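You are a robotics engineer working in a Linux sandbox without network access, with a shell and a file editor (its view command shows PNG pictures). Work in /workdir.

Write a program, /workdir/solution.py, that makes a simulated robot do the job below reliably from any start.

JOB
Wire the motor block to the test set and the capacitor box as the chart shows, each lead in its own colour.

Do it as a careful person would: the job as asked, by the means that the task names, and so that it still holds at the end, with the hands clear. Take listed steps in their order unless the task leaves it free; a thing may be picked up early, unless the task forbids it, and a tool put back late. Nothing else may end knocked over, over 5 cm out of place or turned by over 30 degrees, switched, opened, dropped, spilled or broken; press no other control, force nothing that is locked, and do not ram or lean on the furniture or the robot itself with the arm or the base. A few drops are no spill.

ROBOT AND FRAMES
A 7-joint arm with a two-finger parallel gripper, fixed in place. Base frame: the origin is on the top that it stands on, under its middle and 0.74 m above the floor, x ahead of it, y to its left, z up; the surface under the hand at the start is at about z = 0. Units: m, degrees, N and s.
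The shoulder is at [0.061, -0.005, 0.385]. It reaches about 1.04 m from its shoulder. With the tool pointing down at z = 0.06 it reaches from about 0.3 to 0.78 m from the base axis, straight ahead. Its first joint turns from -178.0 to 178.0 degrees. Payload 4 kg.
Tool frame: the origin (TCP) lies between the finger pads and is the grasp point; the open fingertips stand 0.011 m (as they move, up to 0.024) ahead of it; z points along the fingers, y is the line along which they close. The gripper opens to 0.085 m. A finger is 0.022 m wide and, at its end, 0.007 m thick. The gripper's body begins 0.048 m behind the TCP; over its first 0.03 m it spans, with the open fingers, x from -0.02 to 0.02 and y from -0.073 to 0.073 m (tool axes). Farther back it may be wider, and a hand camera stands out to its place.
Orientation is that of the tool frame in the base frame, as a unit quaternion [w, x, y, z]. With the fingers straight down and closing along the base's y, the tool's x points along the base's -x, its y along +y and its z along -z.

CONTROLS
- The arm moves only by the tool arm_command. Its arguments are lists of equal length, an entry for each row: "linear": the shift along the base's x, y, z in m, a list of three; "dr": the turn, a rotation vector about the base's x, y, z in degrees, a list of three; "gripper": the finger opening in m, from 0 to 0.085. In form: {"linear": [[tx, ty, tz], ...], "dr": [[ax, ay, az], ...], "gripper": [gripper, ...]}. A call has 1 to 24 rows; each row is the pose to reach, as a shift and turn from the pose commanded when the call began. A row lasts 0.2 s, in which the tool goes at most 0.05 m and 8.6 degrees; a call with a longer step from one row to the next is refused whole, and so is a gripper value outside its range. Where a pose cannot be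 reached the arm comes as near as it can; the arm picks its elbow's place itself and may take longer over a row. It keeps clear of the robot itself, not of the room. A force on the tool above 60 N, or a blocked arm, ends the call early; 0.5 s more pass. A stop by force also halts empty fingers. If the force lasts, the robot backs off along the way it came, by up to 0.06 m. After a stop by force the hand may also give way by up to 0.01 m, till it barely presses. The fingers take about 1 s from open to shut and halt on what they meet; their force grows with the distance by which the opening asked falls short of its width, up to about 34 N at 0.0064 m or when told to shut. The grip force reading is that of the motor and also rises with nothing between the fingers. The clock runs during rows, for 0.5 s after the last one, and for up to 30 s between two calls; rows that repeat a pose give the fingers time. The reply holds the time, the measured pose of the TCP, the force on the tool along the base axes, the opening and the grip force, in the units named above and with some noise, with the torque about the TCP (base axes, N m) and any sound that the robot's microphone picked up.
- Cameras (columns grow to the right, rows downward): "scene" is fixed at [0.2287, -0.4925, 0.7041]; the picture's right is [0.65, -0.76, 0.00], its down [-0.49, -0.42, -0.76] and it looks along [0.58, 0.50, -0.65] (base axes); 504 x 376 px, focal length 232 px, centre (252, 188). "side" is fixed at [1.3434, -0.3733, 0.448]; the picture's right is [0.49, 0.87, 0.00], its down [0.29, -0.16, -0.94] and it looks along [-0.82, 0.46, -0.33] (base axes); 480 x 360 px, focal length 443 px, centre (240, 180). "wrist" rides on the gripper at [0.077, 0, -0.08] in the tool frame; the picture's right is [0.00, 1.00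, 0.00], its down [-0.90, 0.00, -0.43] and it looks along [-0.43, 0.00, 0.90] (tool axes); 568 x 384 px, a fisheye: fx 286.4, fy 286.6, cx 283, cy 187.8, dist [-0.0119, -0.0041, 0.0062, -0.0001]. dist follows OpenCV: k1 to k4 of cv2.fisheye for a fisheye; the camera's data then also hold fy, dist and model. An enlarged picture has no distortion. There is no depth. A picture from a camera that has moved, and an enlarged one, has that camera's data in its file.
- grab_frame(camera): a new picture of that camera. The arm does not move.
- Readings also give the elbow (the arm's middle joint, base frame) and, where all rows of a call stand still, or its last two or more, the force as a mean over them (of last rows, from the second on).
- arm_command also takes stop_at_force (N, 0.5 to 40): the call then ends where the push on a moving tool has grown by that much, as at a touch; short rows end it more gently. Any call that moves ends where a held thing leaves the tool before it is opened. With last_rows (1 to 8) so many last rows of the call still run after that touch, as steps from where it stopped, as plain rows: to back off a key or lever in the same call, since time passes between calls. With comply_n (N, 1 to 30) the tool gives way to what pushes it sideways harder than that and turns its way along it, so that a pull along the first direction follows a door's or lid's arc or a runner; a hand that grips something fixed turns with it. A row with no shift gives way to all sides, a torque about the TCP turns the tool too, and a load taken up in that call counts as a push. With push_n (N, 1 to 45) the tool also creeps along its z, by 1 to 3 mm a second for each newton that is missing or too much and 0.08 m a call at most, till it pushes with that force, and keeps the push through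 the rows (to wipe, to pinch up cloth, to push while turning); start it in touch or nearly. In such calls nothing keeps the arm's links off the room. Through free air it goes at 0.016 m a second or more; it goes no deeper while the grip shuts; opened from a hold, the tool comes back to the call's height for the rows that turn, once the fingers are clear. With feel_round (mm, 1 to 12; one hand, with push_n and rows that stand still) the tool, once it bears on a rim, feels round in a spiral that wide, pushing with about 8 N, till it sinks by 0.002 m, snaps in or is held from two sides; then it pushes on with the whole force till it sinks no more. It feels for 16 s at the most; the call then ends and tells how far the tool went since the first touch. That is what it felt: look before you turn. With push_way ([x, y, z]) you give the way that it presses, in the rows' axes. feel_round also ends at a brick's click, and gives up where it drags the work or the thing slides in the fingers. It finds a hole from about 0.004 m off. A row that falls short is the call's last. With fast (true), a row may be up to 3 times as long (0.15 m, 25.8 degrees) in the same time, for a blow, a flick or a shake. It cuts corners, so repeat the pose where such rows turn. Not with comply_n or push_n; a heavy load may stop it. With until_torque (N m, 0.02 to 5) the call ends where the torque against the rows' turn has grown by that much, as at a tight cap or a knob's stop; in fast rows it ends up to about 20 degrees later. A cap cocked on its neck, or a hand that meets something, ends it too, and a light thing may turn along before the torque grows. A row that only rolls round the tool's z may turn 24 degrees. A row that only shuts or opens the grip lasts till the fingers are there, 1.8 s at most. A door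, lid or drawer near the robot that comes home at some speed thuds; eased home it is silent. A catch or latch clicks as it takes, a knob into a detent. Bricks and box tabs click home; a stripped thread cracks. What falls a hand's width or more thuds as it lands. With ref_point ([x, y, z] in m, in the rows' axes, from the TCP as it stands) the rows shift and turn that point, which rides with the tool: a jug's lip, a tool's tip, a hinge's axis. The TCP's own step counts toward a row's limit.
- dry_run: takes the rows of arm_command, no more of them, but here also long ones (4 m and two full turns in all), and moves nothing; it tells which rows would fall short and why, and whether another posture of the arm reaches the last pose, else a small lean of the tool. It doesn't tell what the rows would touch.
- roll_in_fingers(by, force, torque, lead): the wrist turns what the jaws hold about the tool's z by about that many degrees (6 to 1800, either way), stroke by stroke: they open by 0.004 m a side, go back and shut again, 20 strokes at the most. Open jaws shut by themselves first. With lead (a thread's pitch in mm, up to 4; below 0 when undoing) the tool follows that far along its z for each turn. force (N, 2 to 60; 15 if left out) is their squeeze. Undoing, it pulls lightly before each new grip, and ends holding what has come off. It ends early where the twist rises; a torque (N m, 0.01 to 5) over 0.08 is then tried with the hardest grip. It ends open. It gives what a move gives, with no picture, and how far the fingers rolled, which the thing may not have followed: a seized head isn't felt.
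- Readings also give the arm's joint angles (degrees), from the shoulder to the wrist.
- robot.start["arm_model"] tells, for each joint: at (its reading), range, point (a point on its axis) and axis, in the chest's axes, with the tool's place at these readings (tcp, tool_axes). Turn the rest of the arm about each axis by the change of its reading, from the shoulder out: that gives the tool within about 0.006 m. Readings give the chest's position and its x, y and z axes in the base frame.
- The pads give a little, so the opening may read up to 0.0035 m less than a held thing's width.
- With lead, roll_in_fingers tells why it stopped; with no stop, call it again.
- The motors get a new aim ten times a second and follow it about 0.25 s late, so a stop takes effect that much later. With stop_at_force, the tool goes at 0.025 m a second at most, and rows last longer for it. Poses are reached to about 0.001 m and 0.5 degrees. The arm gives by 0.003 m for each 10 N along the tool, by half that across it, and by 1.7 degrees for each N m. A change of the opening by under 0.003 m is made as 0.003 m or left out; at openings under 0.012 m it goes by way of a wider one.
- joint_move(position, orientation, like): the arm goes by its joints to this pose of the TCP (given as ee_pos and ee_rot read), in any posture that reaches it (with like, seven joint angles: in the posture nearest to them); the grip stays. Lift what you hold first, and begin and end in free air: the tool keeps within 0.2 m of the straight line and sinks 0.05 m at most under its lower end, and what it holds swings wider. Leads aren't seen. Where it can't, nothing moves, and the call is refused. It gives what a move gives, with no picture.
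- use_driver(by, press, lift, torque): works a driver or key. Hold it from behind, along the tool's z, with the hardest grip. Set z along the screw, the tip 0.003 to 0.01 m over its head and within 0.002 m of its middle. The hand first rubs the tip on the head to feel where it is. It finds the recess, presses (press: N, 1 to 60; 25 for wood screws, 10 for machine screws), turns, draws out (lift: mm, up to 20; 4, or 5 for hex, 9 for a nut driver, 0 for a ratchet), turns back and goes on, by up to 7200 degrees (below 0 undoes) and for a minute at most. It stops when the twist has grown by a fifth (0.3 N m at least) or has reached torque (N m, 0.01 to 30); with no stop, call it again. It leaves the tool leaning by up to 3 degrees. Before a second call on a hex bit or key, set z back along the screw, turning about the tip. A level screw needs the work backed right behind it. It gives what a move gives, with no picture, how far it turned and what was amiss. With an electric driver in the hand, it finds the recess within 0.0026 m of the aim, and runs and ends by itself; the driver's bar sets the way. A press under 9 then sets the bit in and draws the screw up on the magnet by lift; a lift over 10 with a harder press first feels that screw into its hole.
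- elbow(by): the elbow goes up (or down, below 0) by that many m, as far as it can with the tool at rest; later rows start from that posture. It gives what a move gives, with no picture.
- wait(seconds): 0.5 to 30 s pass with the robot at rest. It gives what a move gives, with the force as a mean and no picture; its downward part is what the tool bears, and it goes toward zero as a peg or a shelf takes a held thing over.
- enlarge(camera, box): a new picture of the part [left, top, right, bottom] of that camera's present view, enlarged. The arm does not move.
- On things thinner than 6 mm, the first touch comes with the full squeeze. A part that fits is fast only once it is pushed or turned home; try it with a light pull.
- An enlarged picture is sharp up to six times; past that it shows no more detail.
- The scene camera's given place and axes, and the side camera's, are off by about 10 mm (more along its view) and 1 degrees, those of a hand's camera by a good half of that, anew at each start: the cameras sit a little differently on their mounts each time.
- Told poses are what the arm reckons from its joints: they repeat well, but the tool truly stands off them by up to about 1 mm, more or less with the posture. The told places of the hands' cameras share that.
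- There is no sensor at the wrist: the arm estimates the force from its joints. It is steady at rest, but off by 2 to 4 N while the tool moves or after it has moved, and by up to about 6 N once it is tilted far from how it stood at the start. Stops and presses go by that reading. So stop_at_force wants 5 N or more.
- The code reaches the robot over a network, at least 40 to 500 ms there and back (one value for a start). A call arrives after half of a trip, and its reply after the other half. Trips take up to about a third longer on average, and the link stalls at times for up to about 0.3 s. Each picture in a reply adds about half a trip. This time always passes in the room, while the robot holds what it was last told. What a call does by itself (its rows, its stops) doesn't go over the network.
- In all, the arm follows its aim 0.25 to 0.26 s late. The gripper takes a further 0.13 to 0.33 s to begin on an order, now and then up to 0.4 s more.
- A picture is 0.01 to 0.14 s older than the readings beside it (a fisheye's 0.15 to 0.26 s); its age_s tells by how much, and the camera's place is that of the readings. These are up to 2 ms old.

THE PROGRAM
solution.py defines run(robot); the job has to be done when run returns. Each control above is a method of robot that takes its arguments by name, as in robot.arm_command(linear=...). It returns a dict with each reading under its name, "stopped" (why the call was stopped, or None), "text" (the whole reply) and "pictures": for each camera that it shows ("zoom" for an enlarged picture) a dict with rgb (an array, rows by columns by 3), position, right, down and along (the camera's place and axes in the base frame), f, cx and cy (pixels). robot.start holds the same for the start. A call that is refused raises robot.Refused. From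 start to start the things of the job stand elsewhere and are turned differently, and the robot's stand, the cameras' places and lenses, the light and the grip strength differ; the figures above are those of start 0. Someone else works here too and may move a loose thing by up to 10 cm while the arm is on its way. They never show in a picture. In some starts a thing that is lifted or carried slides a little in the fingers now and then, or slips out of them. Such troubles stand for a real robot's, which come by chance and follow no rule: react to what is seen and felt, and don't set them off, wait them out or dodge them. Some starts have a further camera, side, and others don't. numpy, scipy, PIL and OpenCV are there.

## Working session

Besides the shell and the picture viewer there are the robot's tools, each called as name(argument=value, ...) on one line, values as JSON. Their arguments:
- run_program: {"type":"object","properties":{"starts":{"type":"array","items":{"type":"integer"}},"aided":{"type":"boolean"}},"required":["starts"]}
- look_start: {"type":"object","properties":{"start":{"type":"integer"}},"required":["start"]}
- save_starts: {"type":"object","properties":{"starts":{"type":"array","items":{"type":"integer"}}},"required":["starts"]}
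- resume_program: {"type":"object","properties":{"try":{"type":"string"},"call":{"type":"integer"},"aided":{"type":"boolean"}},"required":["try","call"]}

Start 0 reads:
t: 0.0
ee_pos: [0.4416, 0.249, 0.3824]
ee_rot: [0.0, 0.001, 1.0, 0.0]
ft_force: [0.0, 0.0, 0.0]
ft_torque: [0.0, 0.0, 0.0]
finger_gap: 0.0851
finger_force: 0.1
joint angles: [15.9, 23.6, -25.7, 83.6, 10.3, 75.1, 137.6]
elbow: [0.2211, 0.0389, 0.7721]
chest position: [-0.0002, -0.0002, 0.3847]
chest axes: [[1.0, -0.0004, 0.0], [0.0004, 1.0, 0.0], [0.0, 0.0, 1.0]]
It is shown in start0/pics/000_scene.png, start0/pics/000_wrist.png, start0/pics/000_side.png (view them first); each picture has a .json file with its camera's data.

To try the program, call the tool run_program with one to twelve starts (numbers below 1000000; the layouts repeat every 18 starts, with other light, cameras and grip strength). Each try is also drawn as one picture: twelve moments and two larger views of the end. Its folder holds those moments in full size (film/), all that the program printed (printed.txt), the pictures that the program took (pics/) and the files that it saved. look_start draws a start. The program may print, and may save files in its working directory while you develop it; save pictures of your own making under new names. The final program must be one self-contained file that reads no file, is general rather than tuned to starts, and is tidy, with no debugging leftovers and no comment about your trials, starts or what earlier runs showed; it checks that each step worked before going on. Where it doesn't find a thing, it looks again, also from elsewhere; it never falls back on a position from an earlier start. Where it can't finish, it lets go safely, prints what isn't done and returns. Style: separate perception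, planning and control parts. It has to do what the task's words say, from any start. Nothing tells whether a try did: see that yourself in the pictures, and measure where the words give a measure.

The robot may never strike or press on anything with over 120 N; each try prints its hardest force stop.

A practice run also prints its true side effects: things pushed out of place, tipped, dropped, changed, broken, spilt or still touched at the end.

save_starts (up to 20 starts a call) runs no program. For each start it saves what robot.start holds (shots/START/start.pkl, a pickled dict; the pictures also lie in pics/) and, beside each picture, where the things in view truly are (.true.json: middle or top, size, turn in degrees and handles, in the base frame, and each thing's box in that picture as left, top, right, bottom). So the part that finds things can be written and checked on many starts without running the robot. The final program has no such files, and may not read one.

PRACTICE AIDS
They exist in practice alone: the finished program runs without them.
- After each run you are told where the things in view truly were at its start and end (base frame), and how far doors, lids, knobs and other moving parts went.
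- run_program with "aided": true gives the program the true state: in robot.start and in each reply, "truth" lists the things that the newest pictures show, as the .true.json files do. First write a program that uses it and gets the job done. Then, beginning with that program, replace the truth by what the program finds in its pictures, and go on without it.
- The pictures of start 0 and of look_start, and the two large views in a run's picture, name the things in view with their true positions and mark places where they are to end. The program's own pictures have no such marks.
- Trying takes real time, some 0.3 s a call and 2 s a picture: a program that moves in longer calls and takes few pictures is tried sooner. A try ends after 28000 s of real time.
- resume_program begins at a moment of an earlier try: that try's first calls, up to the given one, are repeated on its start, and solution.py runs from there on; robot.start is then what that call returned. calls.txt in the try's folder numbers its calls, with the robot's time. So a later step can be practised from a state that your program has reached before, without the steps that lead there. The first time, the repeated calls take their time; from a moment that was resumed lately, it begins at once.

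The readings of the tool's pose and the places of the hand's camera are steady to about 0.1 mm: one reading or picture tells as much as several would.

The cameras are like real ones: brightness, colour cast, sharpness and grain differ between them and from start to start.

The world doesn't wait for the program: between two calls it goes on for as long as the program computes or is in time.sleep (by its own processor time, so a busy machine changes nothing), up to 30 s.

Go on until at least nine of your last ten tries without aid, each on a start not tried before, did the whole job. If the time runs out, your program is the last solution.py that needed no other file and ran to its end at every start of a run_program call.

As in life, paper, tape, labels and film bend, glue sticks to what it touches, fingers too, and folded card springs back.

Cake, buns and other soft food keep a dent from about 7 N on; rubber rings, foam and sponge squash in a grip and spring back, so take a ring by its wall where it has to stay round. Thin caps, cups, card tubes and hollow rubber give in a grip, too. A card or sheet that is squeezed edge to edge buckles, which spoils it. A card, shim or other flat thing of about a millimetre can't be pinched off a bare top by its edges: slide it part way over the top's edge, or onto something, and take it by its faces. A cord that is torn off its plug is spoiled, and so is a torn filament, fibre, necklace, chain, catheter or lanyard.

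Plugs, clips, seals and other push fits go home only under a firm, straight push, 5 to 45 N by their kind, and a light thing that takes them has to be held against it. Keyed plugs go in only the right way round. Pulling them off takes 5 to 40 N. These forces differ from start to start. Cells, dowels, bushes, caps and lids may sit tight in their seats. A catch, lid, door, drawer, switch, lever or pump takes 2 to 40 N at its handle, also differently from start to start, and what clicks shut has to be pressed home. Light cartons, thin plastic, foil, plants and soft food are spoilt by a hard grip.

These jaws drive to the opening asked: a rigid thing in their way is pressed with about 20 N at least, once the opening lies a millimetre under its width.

```bash
cd /workdir; ls -laR . | head -50; cat start0/pics/*.json; nproc; free -g; python3 -c "import sys, cv2, numpy, scipy; print(sys.version, cv2.__version__, numpy.__version__, scipy.__version__)"; pip list 2>/dev/null
```

```text
.:
total 16
drwxr-xr-x  4 agent agent 4096 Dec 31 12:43 .
drwxr-xr-x 22 root  root  4096 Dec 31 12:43 ..
drwxr-xr-x  2 agent agent 4096 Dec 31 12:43 pics
drwxr-xr-x  3 agent agent 4096 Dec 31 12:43 start0

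./pics:
total 8
drwxr-xr-x 2 agent agent 4096 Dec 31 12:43 .
drwxr-xr-x 4 agent agent 4096 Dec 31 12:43 ..

./start0:
total 12
drwxr-xr-x 3 agent agent 4096 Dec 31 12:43 .
drwxr-xr-x 4 agent agent 4096 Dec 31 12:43 ..
drwxr-xr-x 2 agent agent 4096 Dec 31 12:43 pics

./start0/pics:
total 920
drwxr-xr-x 2 agent agent   4096 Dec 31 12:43 .
drwxr-xr-x 3 agent agent   4096 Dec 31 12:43 ..
-rw-r--r-- 1 agent agent    198 Jan  1  1970 000_scene.json
-rw-r--r-- 1 agent agent 311288 Jan  1  1970 000_scene.png
-rw-r--r-- 1 agent agent    197 Jan  1  1970 000_side.json
-rw-r--r-- 1 agent agent 251100 Jan  1  1970 000_side.png
-rw-r--r-- 1 agent agent    274 Jan  1  1970 000_wrist.json
-rw-r--r-- 1 agent agent 355607 Jan  1  1970 000_wrist.png
{"position": [0.2287, -0.4925, 0.7041], "right": [0.6523, -0.7579, 0.0], "down": [-0.489, -0.4208, -0.7641], "along": [0.5791, 0.4984, -0.6451], "f": 231.8, "cx": 252.0, "cy": 188.0, "age_s": 0.018}{"position": [1.3434, -0.3733, 0.448], "right": [0.4867, 0.8735, 0.0], "down": [0.2896, -0.1614, -0.9434], "along": [-0.8241, 0.4592, -0.3315], "f": 442.8, "cx": 240.0, "cy": 180.0, "age_s": 0.023}{"position": [0.365, 0.2483, 0.4624], "right": [0.0012, 1.0, -0.0014], "down": [0.9028, -0.0005, 0.4301], "along": [0.4301, -0.0017, -0.9028], "f": 286.4, "cx": 283.0, "cy": 187.8, "fy": 286.6, "dist": [-0.0119, -0.0041, 0.0062, -0.0001], "model": "fisheye", "age_s": 0.211}2
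               total        used        free      shared  buff/cache   available
Mem:               3           0           3           0           0           3
Swap:              0           0           0
3.13.15 (main, Aug  5 2026, 12:25:43) [GCC 15.3.0] 4.12.0 2.3.5 1.16.1
```

View /workdir/start0/pics/000_scene.png

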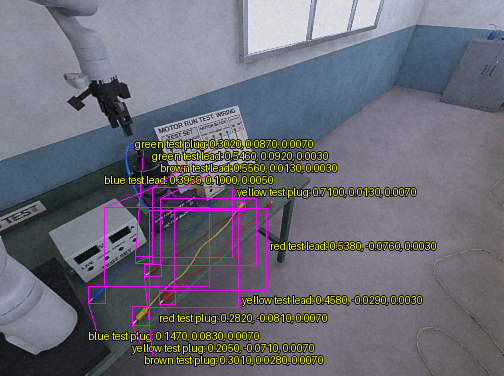

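View /workdir/start0/pics/000_wrist.png

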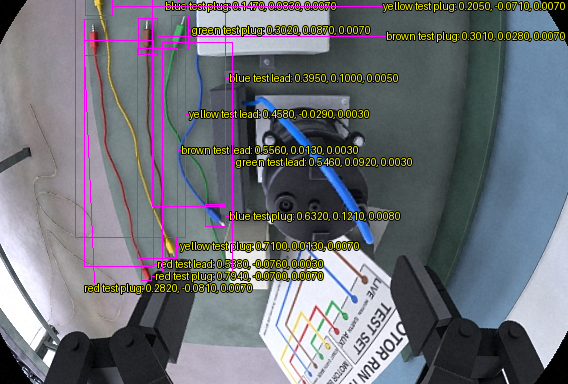

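View /workdir/start0/pics/000_side.png

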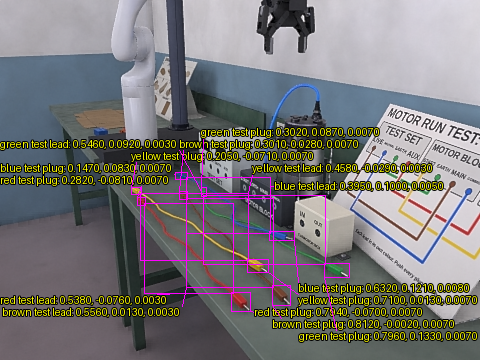

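save_starts(starts=[0,1,2,3,4,5,6,7,8,9,10,11,12,13,14,15,16,17])

```text
shots/0: start.pkl, pics/000_scene.true.json, pics/000_wrist.true.json, pics/000_side.true.json
shots/1: start.pkl, pics/000_scene.true.json, pics/000_wrist.true.json, pics/000_side.true.json
shots/2: start.pkl, pics/000_scene.true.json, pics/000_wrist.true.json, pics/000_side.true.json
shots/3: start.pkl, pics/000_scene.true.json, pics/000_wrist.true.json, pics/000_side.true.json
shots/4: start.pkl, pics/000_scene.true.json, pics/000_wrist.true.json, pics/000_side.true.json
shots/5: start.pkl, pics/000_scene.true.json, pics/000_wrist.true.json, pics/000_side.true.json
shots/6: start.pkl, pics/000_scene.true.json, pics/000_wrist.true.json, pics/000_side.true.json
shots/7: start.pkl, pics/000_scene.true.json, pics/000_wrist.true.json, pics/000_side.true.json
shots/8: start.pkl, pics/000_scene.true.json, pics/000_wrist.true.json, pics/000_side.true.json
shots/9: start.pkl, pics/000_scene.true.json, pics/000_wrist.true.json, pics/000_side.true.json
shots/10: start.pkl, pics/000_scene.true.json, pics/000_wrist.true.json, pics/000_side.true.json
shots/11: start.pkl, pics/000_scene.true.json, pics/000_wrist.true.json, pics/000_side.true.json
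shots/12: start.pkl, pics/000_scene.true.json, pics/000_wrist.true.json, pics/000_side.true.json
shots/13: start.pkl, pics/000_scene.true.json, pics/000_wrist.true.json, pics/000_side.true.json
shots/14: start.pkl, pics/000_scene.true.json, pics/000_wrist.true.json, pics/000_side.true.json
shots/15: start.pkl, pics/000_scene.true.json, pics/000_wrist.true.json, pics/000_side.true.json
shots/16: start.pkl, pics/000_scene.true.json, pics/000_wrist.true.json, pics/000_side.true.json
shots/17: start.pkl, pics/000_scene.true.json, pics/000_wrist.true.json, pics/000_side.true.json
```

```bash
cd /workdir; ls -R shots/0; cat shots/0/pics/*.true.json; python3 -c "
import pickle
s=pickle.load(open('shots/0/start.pkl','rb'))
for k,v in s.items():
    if k=='pictures':
        for c,p in v.items(): print(c,{a:(b if a!='rgb' else b.shape) for a,b in p.items()})
    else: print(k,v)
"
```

```text
shots/0:
pics
start.pkl

shots/0/pics:
000_scene.json
000_scene.png
000_scene.true.json
000_side.json
000_side.png
000_side.true.json
000_wrist.json
000_wrist.png
000_wrist.true.json
{"time_s": 0.0, "things": [{"name": "red test lead", "centre": [0.538, -0.076, 0.003], "corners": [[0.308, -0.081, 0.007], [0.768, -0.071, 0.007], [0.768, -0.071, 0.007], [0.308, -0.081, 0.007]], "top_z": 0.007, "box": [174, 208, 266, 290]}, {"name": "red test plug", "centre": [0.282, -0.081, 0.007], "size": [0.013, 0.013, 0.056], "yaw": -173.0, "tilt": 90, "foot_top_z": [0.0, 0.013], "box": [159, 290, 175, 304]}, {"name": "red test plug", "centre": [0.794, -0.07, 0.007], "size": [0.013, 0.013, 0.056], "yaw": 167.0, "tilt": 90, "foot_top_z": [0.0, 0.013]}, {"name": "blue test lead", "centre": [0.395, 0.1, 0.005], "corners": [[0.61, 0.107, 0.011], [0.61, 0.107, 0.011], [0.172, 0.091, 0.007], [0.172, 0.091, 0.007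]], "top_z": 0.012, "box": [104, 207, 209, 286]}, {"name": "blue test plug", "centre": [0.147, 0.083, 0.007], "size": [0.013, 0.013, 0.056], "yaw": -71.0, "tilt": 90, "foot_top_z": [0.0, 0.013], "box": [88, 286, 105, 303]}, {"name": "blue test plug", "centre": [0.632, 0.121, 0.008], "size": [0.013, 0.013, 0.056], "yaw": 96.0, "tilt": 85, "foot_top_z": [-0.001, 0.018]}, {"name": "yellow test lead", "centre": [0.458, -0.029, 0.003], "corners": [[0.231, -0.066, 0.007], [0.684, 0.009, 0.007], [0.684, 0.009, 0.007], [0.231, -0.066, 0.007]], "top_z": 0.007, "box": [149, 210, 238, 307]}, {"name": "yellow test plug", "centre": [0.205, -0.071, 0.007], "size": [0.013, 0.013, 0.056], "yaw": -113.0, "tilt": 90, "foot_top_z": [0.0, 0.013], "box": [132, 306, 149, 325]}, {"name": "yellow test plug", "centre": [0.71, 0.013, 0.007], "size": [0.013, 0.013, 0.056], "yaw": 9.0, "tilt": 90, "foot_top_z": [0.0, 0.013], "box": [237, 202, 245, 210]}, {"name": "brown test lead", "centre": [0.556, 0.013, 0.003], "corners": [[0.786, 0.0, 0.007], [0.786, 0.0, 0.007], [0.327, 0.027, 0.007], [0.327, 0.027, 0.007]], "top_z": 0.007, "box": [160, 198, 256, 265]}, {"name": "brown test plug", "centre": [0.301, 0.028, 0.007], "size": [0.013, 0.013, 0.056], "yaw": -164.0, "tilt": 90, "foot_top_z": [0.0, 0.013], "box": [144, 264, 161, 276]}, {"name": "brown test plug", "centre": [0.812, -0.002, 0.007], "size": [0.013, 0.013, 0.056], "yaw": 126.0, "tilt": 90, "foot_top_z": [0.0, 0.013]}, {"name": "green test lead", "centre": [0.546, 0.092, 0.003], "corners": [[0.327, 0.078, 0.007], [0.77, 0.13, 0.007], [0.77, 0.13, 0.007], [0.327, 0.078, 0.007]], "top_z": 0.007, "box": [152, 187, 232, 257]}, {"name": "green test plug", "centre": [0.302, 0.087, 0.007], "size": [0.013, 0.013, 0.056], "yaw": 96.0, "tilt": 90, "foot_top_z":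 [0.0, 0.013], "box": [135, 256, 152, 263]}, {"name": "green test plug", "centre": [0.796, 0.133, 0.007], "size": [0.013, 0.013, 0.056], "yaw": 166.0, "tilt": 90, "foot_top_z": [0.0, 0.013]}]}{"time_s": 0.0, "things": [{"name": "red test lead", "centre": [0.538, -0.076, 0.003], "corners": [[0.308, -0.081, 0.007], [0.768, -0.071, 0.007], [0.768, -0.071, 0.007], [0.308, -0.081, 0.007]], "top_z": 0.007, "box": [144, 203, 233, 293]}, {"name": "red test plug", "centre": [0.282, -0.081, 0.007], "size": [0.013, 0.013, 0.056], "yaw": -173.0, "tilt": 90, "foot_top_z": [0.0, 0.013], "box": [137, 197, 145, 205]}, {"name": "red test plug", "centre": [0.794, -0.07, 0.007], "size": [0.013, 0.013, 0.056], "yaw": 167.0, "tilt": 90, "foot_top_z": [0.0, 0.013], "box": [231, 292, 250, 311]}, {"name": "blue test lead", "centre": [0.395, 0.1, 0.005], "corners": [[0.61, 0.107, 0.011], [0.61, 0.107, 0.011], [0.172, 0.091, 0.007], [0.172, 0.091, 0.007]], "top_z": 0.012, "box": [186, 177, 270, 233]}, {"name": "blue test plug", "centre": [0.147, 0.083, 0.007], "size": [0.013, 0.013, 0.056], "yaw": -71.0, "tilt": 90, "foot_top_z": [0.0, 0.013], "box": [175, 172, 187, 179]}, {"name": "blue test plug", "centre": [0.632, 0.121, 0.008], "size": [0.013, 0.013, 0.056], "yaw": 96.0, "tilt": 85, "foot_top_z": [-0.001, 0.018], "box": [269, 231, 294, 240]}, {"name": "yellow test lead", "centre": [0.458, -0.029, 0.003], "corners": [[0.231, -0.066, 0.007], [0.684, 0.009, 0.007], [0.684, 0.009, 0.007], [0.231, -0.066, 0.007]], "top_z": 0.007, "box": [140, 193, 248, 260]}, {"name": "yellow test plug", "centre": [0.205, -0.071, 0.007], "size": [0.013, 0.013, 0.056], "yaw": -113.0, "tilt": 90, "foot_top_z": [0.0, 0.013], "box": [131, 187, 141, 194]}, {"name": "yellow test plug", "centre": [0.71, 0.013, 0.007], "size":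 [0.013, 0.013, 0.056], "yaw": 9.0, "tilt": 90, "foot_top_z": [0.0, 0.013], "box": [247, 259, 268, 272]}, {"name": "brown test lead", "centre": [0.556, 0.013, 0.003], "corners": [[0.786, 0.0, 0.007], [0.786, 0.0, 0.007], [0.327, 0.027, 0.007], [0.327, 0.027, 0.007]], "top_z": 0.007, "box": [186, 198, 273, 287]}, {"name": "brown test plug", "centre": [0.301, 0.028, 0.007], "size": [0.013, 0.013, 0.056], "yaw": -164.0, "tilt": 90, "foot_top_z": [0.0, 0.013], "box": [179, 191, 187, 199]}, {"name": "brown test plug", "centre": [0.812, -0.002, 0.007], "size": [0.013, 0.013, 0.056], "yaw": 126.0, "tilt": 90, "foot_top_z": [0.0, 0.013], "box": [272, 285, 290, 305]}, {"name": "green test lead", "centre": [0.546, 0.092, 0.003], "corners": [[0.327, 0.078, 0.007], [0.77, 0.13, 0.007], [0.77, 0.13, 0.007], [0.327, 0.078, 0.007]], "top_z": 0.007, "box": [203, 195, 325, 264]}, {"name": "green test plug", "centre": [0.302, 0.087, 0.007], "size": [0.013, 0.013, 0.056], "yaw": 96.0, "tilt": 90, "foot_top_z": [0.0, 0.013], "box": [201, 187, 206, 196]}, {"name": "green test plug", "centre": [0.796, 0.133, 0.007], "size": [0.013, 0.013, 0.056], "yaw": 166.0, "tilt": 90, "foot_top_z": [0.0, 0.013], "box": [324, 263, 349, 277]}]}{"time_s": 0.0, "things": [{"name": "red test lead", "centre": [0.538, -0.076, 0.003], "corners": [[0.308, -0.081, 0.007], [0.768, -0.071, 0.007], [0.768, -0.071, 0.007], [0.308, -0.081, 0.007]], "top_z": 0.007, "box": [84, 40, 153, 266]}, {"name": "red test plug", "centre": [0.282, -0.081, 0.007], "size": [0.013, 0.013, 0.056], "yaw": -173.0, "tilt": 90, "foot_top_z": [0.0, 0.013], "box": [84, 19, 105, 55]}, {"name": "red test plug", "centre": [0.794, -0.07, 0.007], "size": [0.013, 0.013, 0.056], "yaw": 167.0, "tilt": 90, "foot_top_z": [0.0, 0.013], "box": [141, 265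, 151, 280]}, {"name": "blue test lead", "centre": [0.395, 0.1, 0.005], "corners": [[0.61, 0.107, 0.011], [0.61, 0.107, 0.011], [0.172, 0.091, 0.007], [0.172, 0.091, 0.007]], "top_z": 0.012, "box": [152, -48, 225, 206]}, {"name": "blue test plug", "centre": [0.147, 0.083, 0.007], "size": [0.013, 0.013, 0.056], "yaw": -71.0, "tilt": 90, "foot_top_z": [0.0, 0.013], "box": [165, -69, 191, -38]}, {"name": "blue test plug", "centre": [0.632, 0.121, 0.008], "size": [0.013, 0.013, 0.056], "yaw": 96.0, "tilt": 85, "foot_top_z": [-0.001, 0.018], "box": [205, 204, 225, 226]}, {"name": "yellow test lead", "centre": [0.458, -0.029, 0.003], "corners": [[0.231, -0.066, 0.007], [0.684, 0.009, 0.007], [0.684, 0.009, 0.007], [0.231, -0.066, 0.007]], "top_z": 0.007, "box": [75, -10, 185, 237]}, {"name": "yellow test plug", "centre": [0.205, -0.071, 0.007], "size": [0.013, 0.013, 0.056], "yaw": -113.0, "tilt": 90, "foot_top_z": [0.0, 0.013], "box": [85, -22, 112, 15]}, {"name": "yellow test plug", "centre": [0.71, 0.013, 0.007], "size": [0.013, 0.013, 0.056], "yaw": 9.0, "tilt": 90, "foot_top_z": [0.0, 0.013], "box": [165, 237, 176, 257]}, {"name": "brown test lead", "centre": [0.556, 0.013, 0.003], "corners": [[0.786, 0.0, 0.007], [0.786, 0.0, 0.007], [0.327, 0.027, 0.007], [0.327, 0.027, 0.007]], "top_z": 0.007, "box": [137, 48, 177, 258]}, {"name": "brown test plug", "centre": [0.301, 0.028, 0.007], "size": [0.013, 0.013, 0.056], "yaw": -164.0, "tilt": 90, "foot_top_z": [0.0, 0.013], "box": [138, 18, 157, 54]}, {"name": "brown test plug", "centre": [0.812, -0.002, 0.007], "size": [0.013, 0.013, 0.056], "yaw": 126.0, "tilt": 90, "foot_top_z": [0.0, 0.013]}, {"name": "green test lead", "centre": [0.546, 0.092, 0.003], "corners": [[0.327, 0.078, 0.007], [0.77, 0.13, 0.007], [0.77, 0.13, 0.007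], [0.327, 0.078, 0.007]], "top_z": 0.007, "box": [162, 42, 232, 271]}, {"name": "green test plug", "centre": [0.302, 0.087, 0.007], "size": [0.013, 0.013, 0.056], "yaw": 96.0, "tilt": 90, "foot_top_z": [0.0, 0.013], "box": [171, 15, 188, 49]}, {"name": "green test plug", "centre": [0.796, 0.133, 0.007], "size": [0.013, 0.013, 0.056], "yaw": 166.0, "tilt": 90, "foot_top_z": [0.0, 0.013]}]}stopped None
text t: 0.0
ee_pos: [0.4416, 0.249, 0.3824]
ee_rot: [0.0, 0.001, 1.0, 0.0]
ft_force: [0.0, 0.0, 0.0]
ft_torque: [0.0, 0.0, 0.0]
finger_gap: 0.0851
finger_force: 0.1
joint angles: [15.9, 23.6, -25.7, 83.6, 10.3, 75.1, 137.6]
elbow: [0.2211, 0.0389, 0.7721]
chest position: [-0.0002, -0.0002, 0.3847]
chest axes: [[1.0, -0.0004, 0.0], [0.0004, 1.0, 0.0], [0.0, 0.0, 1.0]]
t 0.0
ee_pos [0.4416, 0.249, 0.3824]
ee_rot [0.0, 0.001, 1.0, 0.0]
ft_force [0.0, 0.0, 0.0]
ft_torque [0.0, 0.0, 0.0]
finger_gap 0.0851
finger_force 0.1
joint angles [15.9, 23.6, -25.7, 83.6, 10.3, 75.1, 137.6]
elbow [0.2211, 0.0389, 0.7721]
chest position [-0.0002, -0.0002, 0.3847]
chest axes [[1.0, -0.0004, 0.0], [0.0004, 1.0, 0.0], [0.0, 0.0, 1.0]]
scene {'position': array([ 0.2287, -0.4925,  0.7041]), 'right': array([ 0.6523, -0.7579,  0.    ]), 'down': array([-0.489 , -0.4208, -0.7641]), 'along': array([ 0.5791,  0.4984, -0.6451]), 'f': 231.8, 'cx': 252.0, 'cy': 188.0, 'age_s': 0.018, 'rgb': (376, 504, 3)}
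wrist {'position': array([0.365 , 0.2483, 0.4624]), 'right': array([ 0.0012,  1.    , -0.0014]), 'down': array([ 9.028e-01, -5.000e-04,  4.301e-01]), 'along': array([ 0.4301, -0.0017, -0.9028]), 'f': 286.4, 'cx': 283.0, 'cy': 187.8, 'fy': 286.6, 'dist': array([-0.0119, -0.0041,  0.0062, -0.0001]), 'model': 'fisheye', 'age_s': 0.211, 'rgb': (384, 568, 3)}
side {'position': array([ 1.3434, -0.3733,  0.448 ]), 'right': array([0.4867, 0.8735, 0.    ]), 'down': array([ 0.2896, -0.1614, -0.9434]), 'along': array([-0.8241,  0.4592, -0.3315]), 'f': 442.8, 'cx': 240.0, 'cy': 180.0, 'age_s': 0.023, 'rgb': (360, 480, 3)}
arm_model {'at': [15.85, 23.59, -25.7, 83.63, 10.35, 75.14, 137.61], 'range': [[-175.0, 175.0], [-126.0, 126.0], [-175.0, 175.0], [2.0, 145.0], [-175.0, 175.0], [-117.0, 117.0], [-175.0, 175.0]], 'point': [[0.06, 0.0, -0.1283], [0.0615, -0.0052, 0.0], [0.1442, 0.0117, 0.1928], [0.2212, 0.0395, 0.3867], [0.3661, 0.18, 0.3344], [0.4416, 0.2491, 0.3072], [0.4415, 0.2492, 0.1397]], 'axis': [[0.0, 0.0, 1.0], [-0.2732, 0.962, 0.0], [-0.3849, -0.1093, -0.9164], [-0.6285, 0.7582, 0.1736], [-0.7144, -0.651, 0.2566], [-0.6735, 0.7392, 0.0], [0.0001, 0.0002, 1.0]], 'slides': [False, False, False, False, False, False, False], 'tcp': [0.4415, 0.2492, -0.0023], 'tool_axes': [[-1.0, 0.0008, 0.0002], [0.0008, 1.0, -0.0002], [-0.0001, -0.0002, -1.0]]}
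```

```bash
cd /workdir; mkdir -p tmp; python3 -c "
import pickle, numpy as np, cv2
for cam in ['scene','side','wrist']:
  for k in range(3):
    ims=[]
    for i in range(6*k,6*k+6):
        s=pickle.load(open(f'shots/{i}/start.pkl','rb'))
        p=s['pictures'].get(cam)
        im=np.zeros((400,600,3),np.uint8)
        if p is not None:
            r=p['rgb']; 
            sc=min(400/r.shape[0],600/r.shape[1]); r=cv2.resize(r,None,fx=sc,fy=sc)
            im[:r.shape[0],:r.shape[1]]=r[:400,:600]
            print(i,cam,p['rgb'].shape,p['position'],p['along'],p['f'],p.get('dist'), s['ee_pos'] if cam=='wrist' else '')
        cv2.putText(im,str(i),(5,25),0,0.8,(255,255,0),2)
        ims.append(im)
    cv2.imwrite(f'tmp/m_{cam}{k}.png',np.vstack([np.hstack(ims[:3]),np.hstack(ims[3:])])[:,:,::-1])
"
```

```text
0 scene (376, 504, 3) [ 0.2287 -0.4925  0.7041] [ 0.5791  0.4984 -0.6451] 231.8 None 
1 scene (376, 504, 3) [0.2267 0.6398 0.5449] [ 0.4458 -0.6739 -0.5891] 201.1 None 
2 scene (376, 504, 3) [0.2237 0.4899 0.5432] [ 0.2491 -0.6646 -0.7045] 207.1 None 
3 scene (376, 504, 3) [0.0587 0.6436 0.7032] [ 0.5706 -0.4219 -0.7046] 237.2 None 
4 scene (376, 504, 3) [ 0.4018 -0.4889  0.7037] [ 0.1177  0.7343 -0.6686] 251.3 None 
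5 scene (376, 504, 3) [ 0.0589 -0.6425  0.7041] [ 0.5851  0.4916 -0.645 ] 214.8 None 
6 scene (376, 504, 3) [ 0.2263 -0.639   0.5457] [ 0.4185  0.7282 -0.5427] 240.9 None 
7 scene (376, 504, 3) [0.4021 0.4876 0.5455] [ 0.1362 -0.8262 -0.5467] 216.4 None 
8 scene (376, 504, 3) [ 0.0594 -0.6401  0.5475] [ 0.6215  0.6598 -0.4224] 228.4 None 
9 scene (376, 504, 3) [0.4034 0.4877 0.5456] [ 0.2286 -0.8102 -0.5397] 197.7 None 
10 scene (376, 504, 3) [ 0.0536 -0.4889  0.7042] [ 0.24    0.7324 -0.6371] 217.0 None 
11 scene (376, 504, 3) [0.226  0.4895 0.5448] [ 0.4026 -0.6931 -0.5979] 258.4 None 
12 scene (376, 504, 3) [ 0.3978 -0.6354  0.5507] [-0.1455  0.968  -0.2043] 206.5 None 
13 scene (376, 504, 3) [0.398  0.6416 0.7014] [-0.1311 -0.5533 -0.8226] 248.4 None 
14 scene (376, 504, 3) [ 0.0541 -0.6366  0.5481] [ 0.2725  0.8843 -0.3793] 247.6 None 
15 scene (376, 504, 3) [ 0.4058 -0.6393  0.5449] [ 0.3809  0.709  -0.5935] 191.5 None 
16 scene (376, 504, 3) [0.4023 0.488  0.545 ] [ 0.1552 -0.7949 -0.5865] 256.7 None 
17 scene (376, 504, 3) [0.0532 0.6383 0.7049] [ 0.211  -0.7759 -0.5945] 258.6 None 
0 side (360, 480, 3) [ 1.3434 -0.3733  0.448 ] [-0.8241  0.4592 -0.3315] 442.8 None 
1 side (360, 480, 3) [1.2675 0.5521 0.3956] [-0.8292 -0.4814 -0.2842] 494.5 None 
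2 side (360, 480, 3) [1.3585 0.5208 0.4781] [-0.8494 -0.378  -0.3682] 481.0 None 
3 side (360, 480, 3) [1.2991 0.6264 0.3562] [-0.8353 -0.499  -0.2309] 494.5 None 
4 side (360, 480, 3) [ 1.1464 -1.0036  0.7066] [-0.4301  0.8078 -0.4031] 494.5 None 
5 side (360, 480, 3) [-0.2075 -0.4655  0.3731] [ 0.8274  0.4942 -0.2669] 488.7 None 
6 side (360, 480, 3) [ 1.2476 -0.5839  0.3667] [-0.6759  0.6953 -0.2444] 403.1 None 
7 side (360, 480, 3) [1.1544 0.5975 0.3917] [-0.7414 -0.5978 -0.3048] 455.9 None 
8 side (360, 480, 3) [ 0.7525 -0.2081  1.0522] [-0.1772  0.2993 -0.9376] 481.7 None 
9 side (360, 480, 3) [1.1419 0.5978 0.5478] [-0.704  -0.5704 -0.4232] 494.5 None 
10 side (360, 480, 3) [ 1.4041 -0.3594  0.414 ] [-0.8613  0.4261 -0.2767] 411.8 None 
11 side (360, 480, 3) [1.3661 0.346  0.4484] [-0.889  -0.2763 -0.365 ] 444.4 None 
12 side (360, 480, 3) [-0.2094 -0.5775  0.4087] [ 0.7556  0.5867 -0.2913] 494.5 None 
13 side (360, 480, 3) [1.2413 0.6077 0.5037] [-0.7869 -0.4614 -0.4097] 455.9 None 
14 side (360, 480, 3) [ 0.0105 -0.5554  0.7628] [ 0.5081  0.5805 -0.6363] 494.5 None 
15 side (360, 480, 3) [ 1.2422 -0.5675  0.3295] [-0.7171  0.6647 -0.2098] 440.2 None 
16 side (360, 480, 3) [1.1998 0.5518 0.5602] [-0.7192 -0.5063 -0.4758] 429.3 None 
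17 side (360, 480, 3) [1.2534 0.5606 0.5491] [-0.7955 -0.3923 -0.4619] 441.8 None 
0 wrist (384, 568, 3) [0.365  0.2483 0.4624] [ 0.4301 -0.0017 -0.9028] 286.4 [-0.0119 -0.0041  0.0062 -0.0001] [0.4416, 0.249, 0.3824]
1 wrist (384, 568, 3) [0.3763 0.1891 0.3985] [ 0.4284  0.0026 -0.9035] 286.4 [-0.0119 -0.0041  0.0062 -0.0001] [0.4533, 0.1905, 0.318]
2 wrist (384, 568, 3) [0.4457 0.08   0.3631] [ 4.311e-01  7.000e-04 -9.023e-01] 286.4 [-0.0119 -0.0041  0.0062 -0.0001] [0.5238, 0.0809, 0.2831]
3 wrist (384, 568, 3) [ 0.3802 -0.2152  0.4375] [ 0.4293  0.     -0.9031] 286.4 [-0.0119 -0.0041  0.0062 -0.0001] [0.4566, -0.2141, 0.3573]
4 wrist (384, 568, 3) [0.2413 0.2916 0.4217] [ 0.4282 -0.003  -0.9037] 286.4 [-0.0119 -0.0041  0.0062 -0.0001] [0.3169, 0.2919, 0.3412]
5 wrist (384, 568, 3) [0.2322 0.3395 0.3923] [ 4.318e-01 -9.000e-04 -9.019e-01] 286.4 [-0.0119 -0.0041  0.0062 -0.0001] [0.3108, 0.3385, 0.3124]
6 wrist (384, 568, 3) [0.305  0.1688 0.3649] [ 0.4291 -0.0012 -0.9033] 286.4 [-0.0119 -0.0041  0.0062 -0.0001] [0.3834, 0.168, 0.2844]
7 wrist (384, 568, 3) [ 0.3345 -0.3568  0.4032] [ 4.303e-01  8.000e-04 -9.026e-01] 286.4 [-0.0119 -0.0041  0.0062 -0.0001] [0.411, -0.3555, 0.3229]
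8 wrist (384, 568, 3) [ 0.4317 -0.2546  0.3533] [ 4.293e-01  6.000e-04 -9.032e-01] 286.4 [-0.0119 -0.0041  0.0062 -0.0001] [0.5095, -0.2551, 0.2732]
9 wrist (384, 568, 3) [ 0.4637 -0.0205  0.4604] [ 0.4302 -0.0013 -0.9027] 286.4 [-0.0119 -0.0041  0.0062 -0.0001] [0.5406, -0.0223, 0.3801]
10 wrist (384, 568, 3) [ 0.3722 -0.3381  0.4299] [ 0.4317 -0.001  -0.902 ] 286.4 [-0.0119 -0.0041  0.0062 -0.0001] [0.4496, -0.337, 0.3496]
11 wrist (384, 568, 3) [0.4074 0.2435 0.404 ] [ 4.304e-01  1.000e-04 -9.026e-01] 286.4 [-0.0119 -0.0041  0.0062 -0.0001] [0.4859, 0.2437, 0.3239]
12 wrist (384, 568, 3) [0.4297 0.1956 0.4046] [ 0.4302  0.0012 -0.9027] 286.4 [-0.0119 -0.0041  0.0062 -0.0001] [0.5071, 0.1948, 0.3247]
13 wrist (384, 568, 3) [0.4503 0.1862 0.4115] [ 4.299e-01 -1.000e-04 -9.028e-01] 286.4 [-0.0119 -0.0041  0.0062 -0.0001] [0.5261, 0.1854, 0.331]
14 wrist (384, 568, 3) [ 0.3775 -0.2979  0.4562] [ 0.4298  0.0021 -0.9029] 286.4 [-0.0119 -0.0041  0.0062 -0.0001] [0.4546, -0.2971, 0.3759]
15 wrist (384, 568, 3) [ 0.4465 -0.1501  0.3682] [ 4.321e-01 -2.000e-04 -9.019e-01] 286.4 [-0.0119 -0.0041  0.0062 -0.0001] [0.5219, -0.1501, 0.2881]
16 wrist (384, 568, 3) [ 0.421  -0.2221  0.3779] [ 0.429   0.0052 -0.9033] 286.4 [-0.0119 -0.0041  0.0062 -0.0001] [0.4978, -0.2226, 0.2981]
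17 wrist (384, 568, 3) [ 0.4232 -0.1263  0.4374] [ 0.4301 -0.0011 -0.9028] 286.4 [-0.0119 -0.0041  0.0062 -0.0001] [0.501, -0.1253, 0.3574]
```

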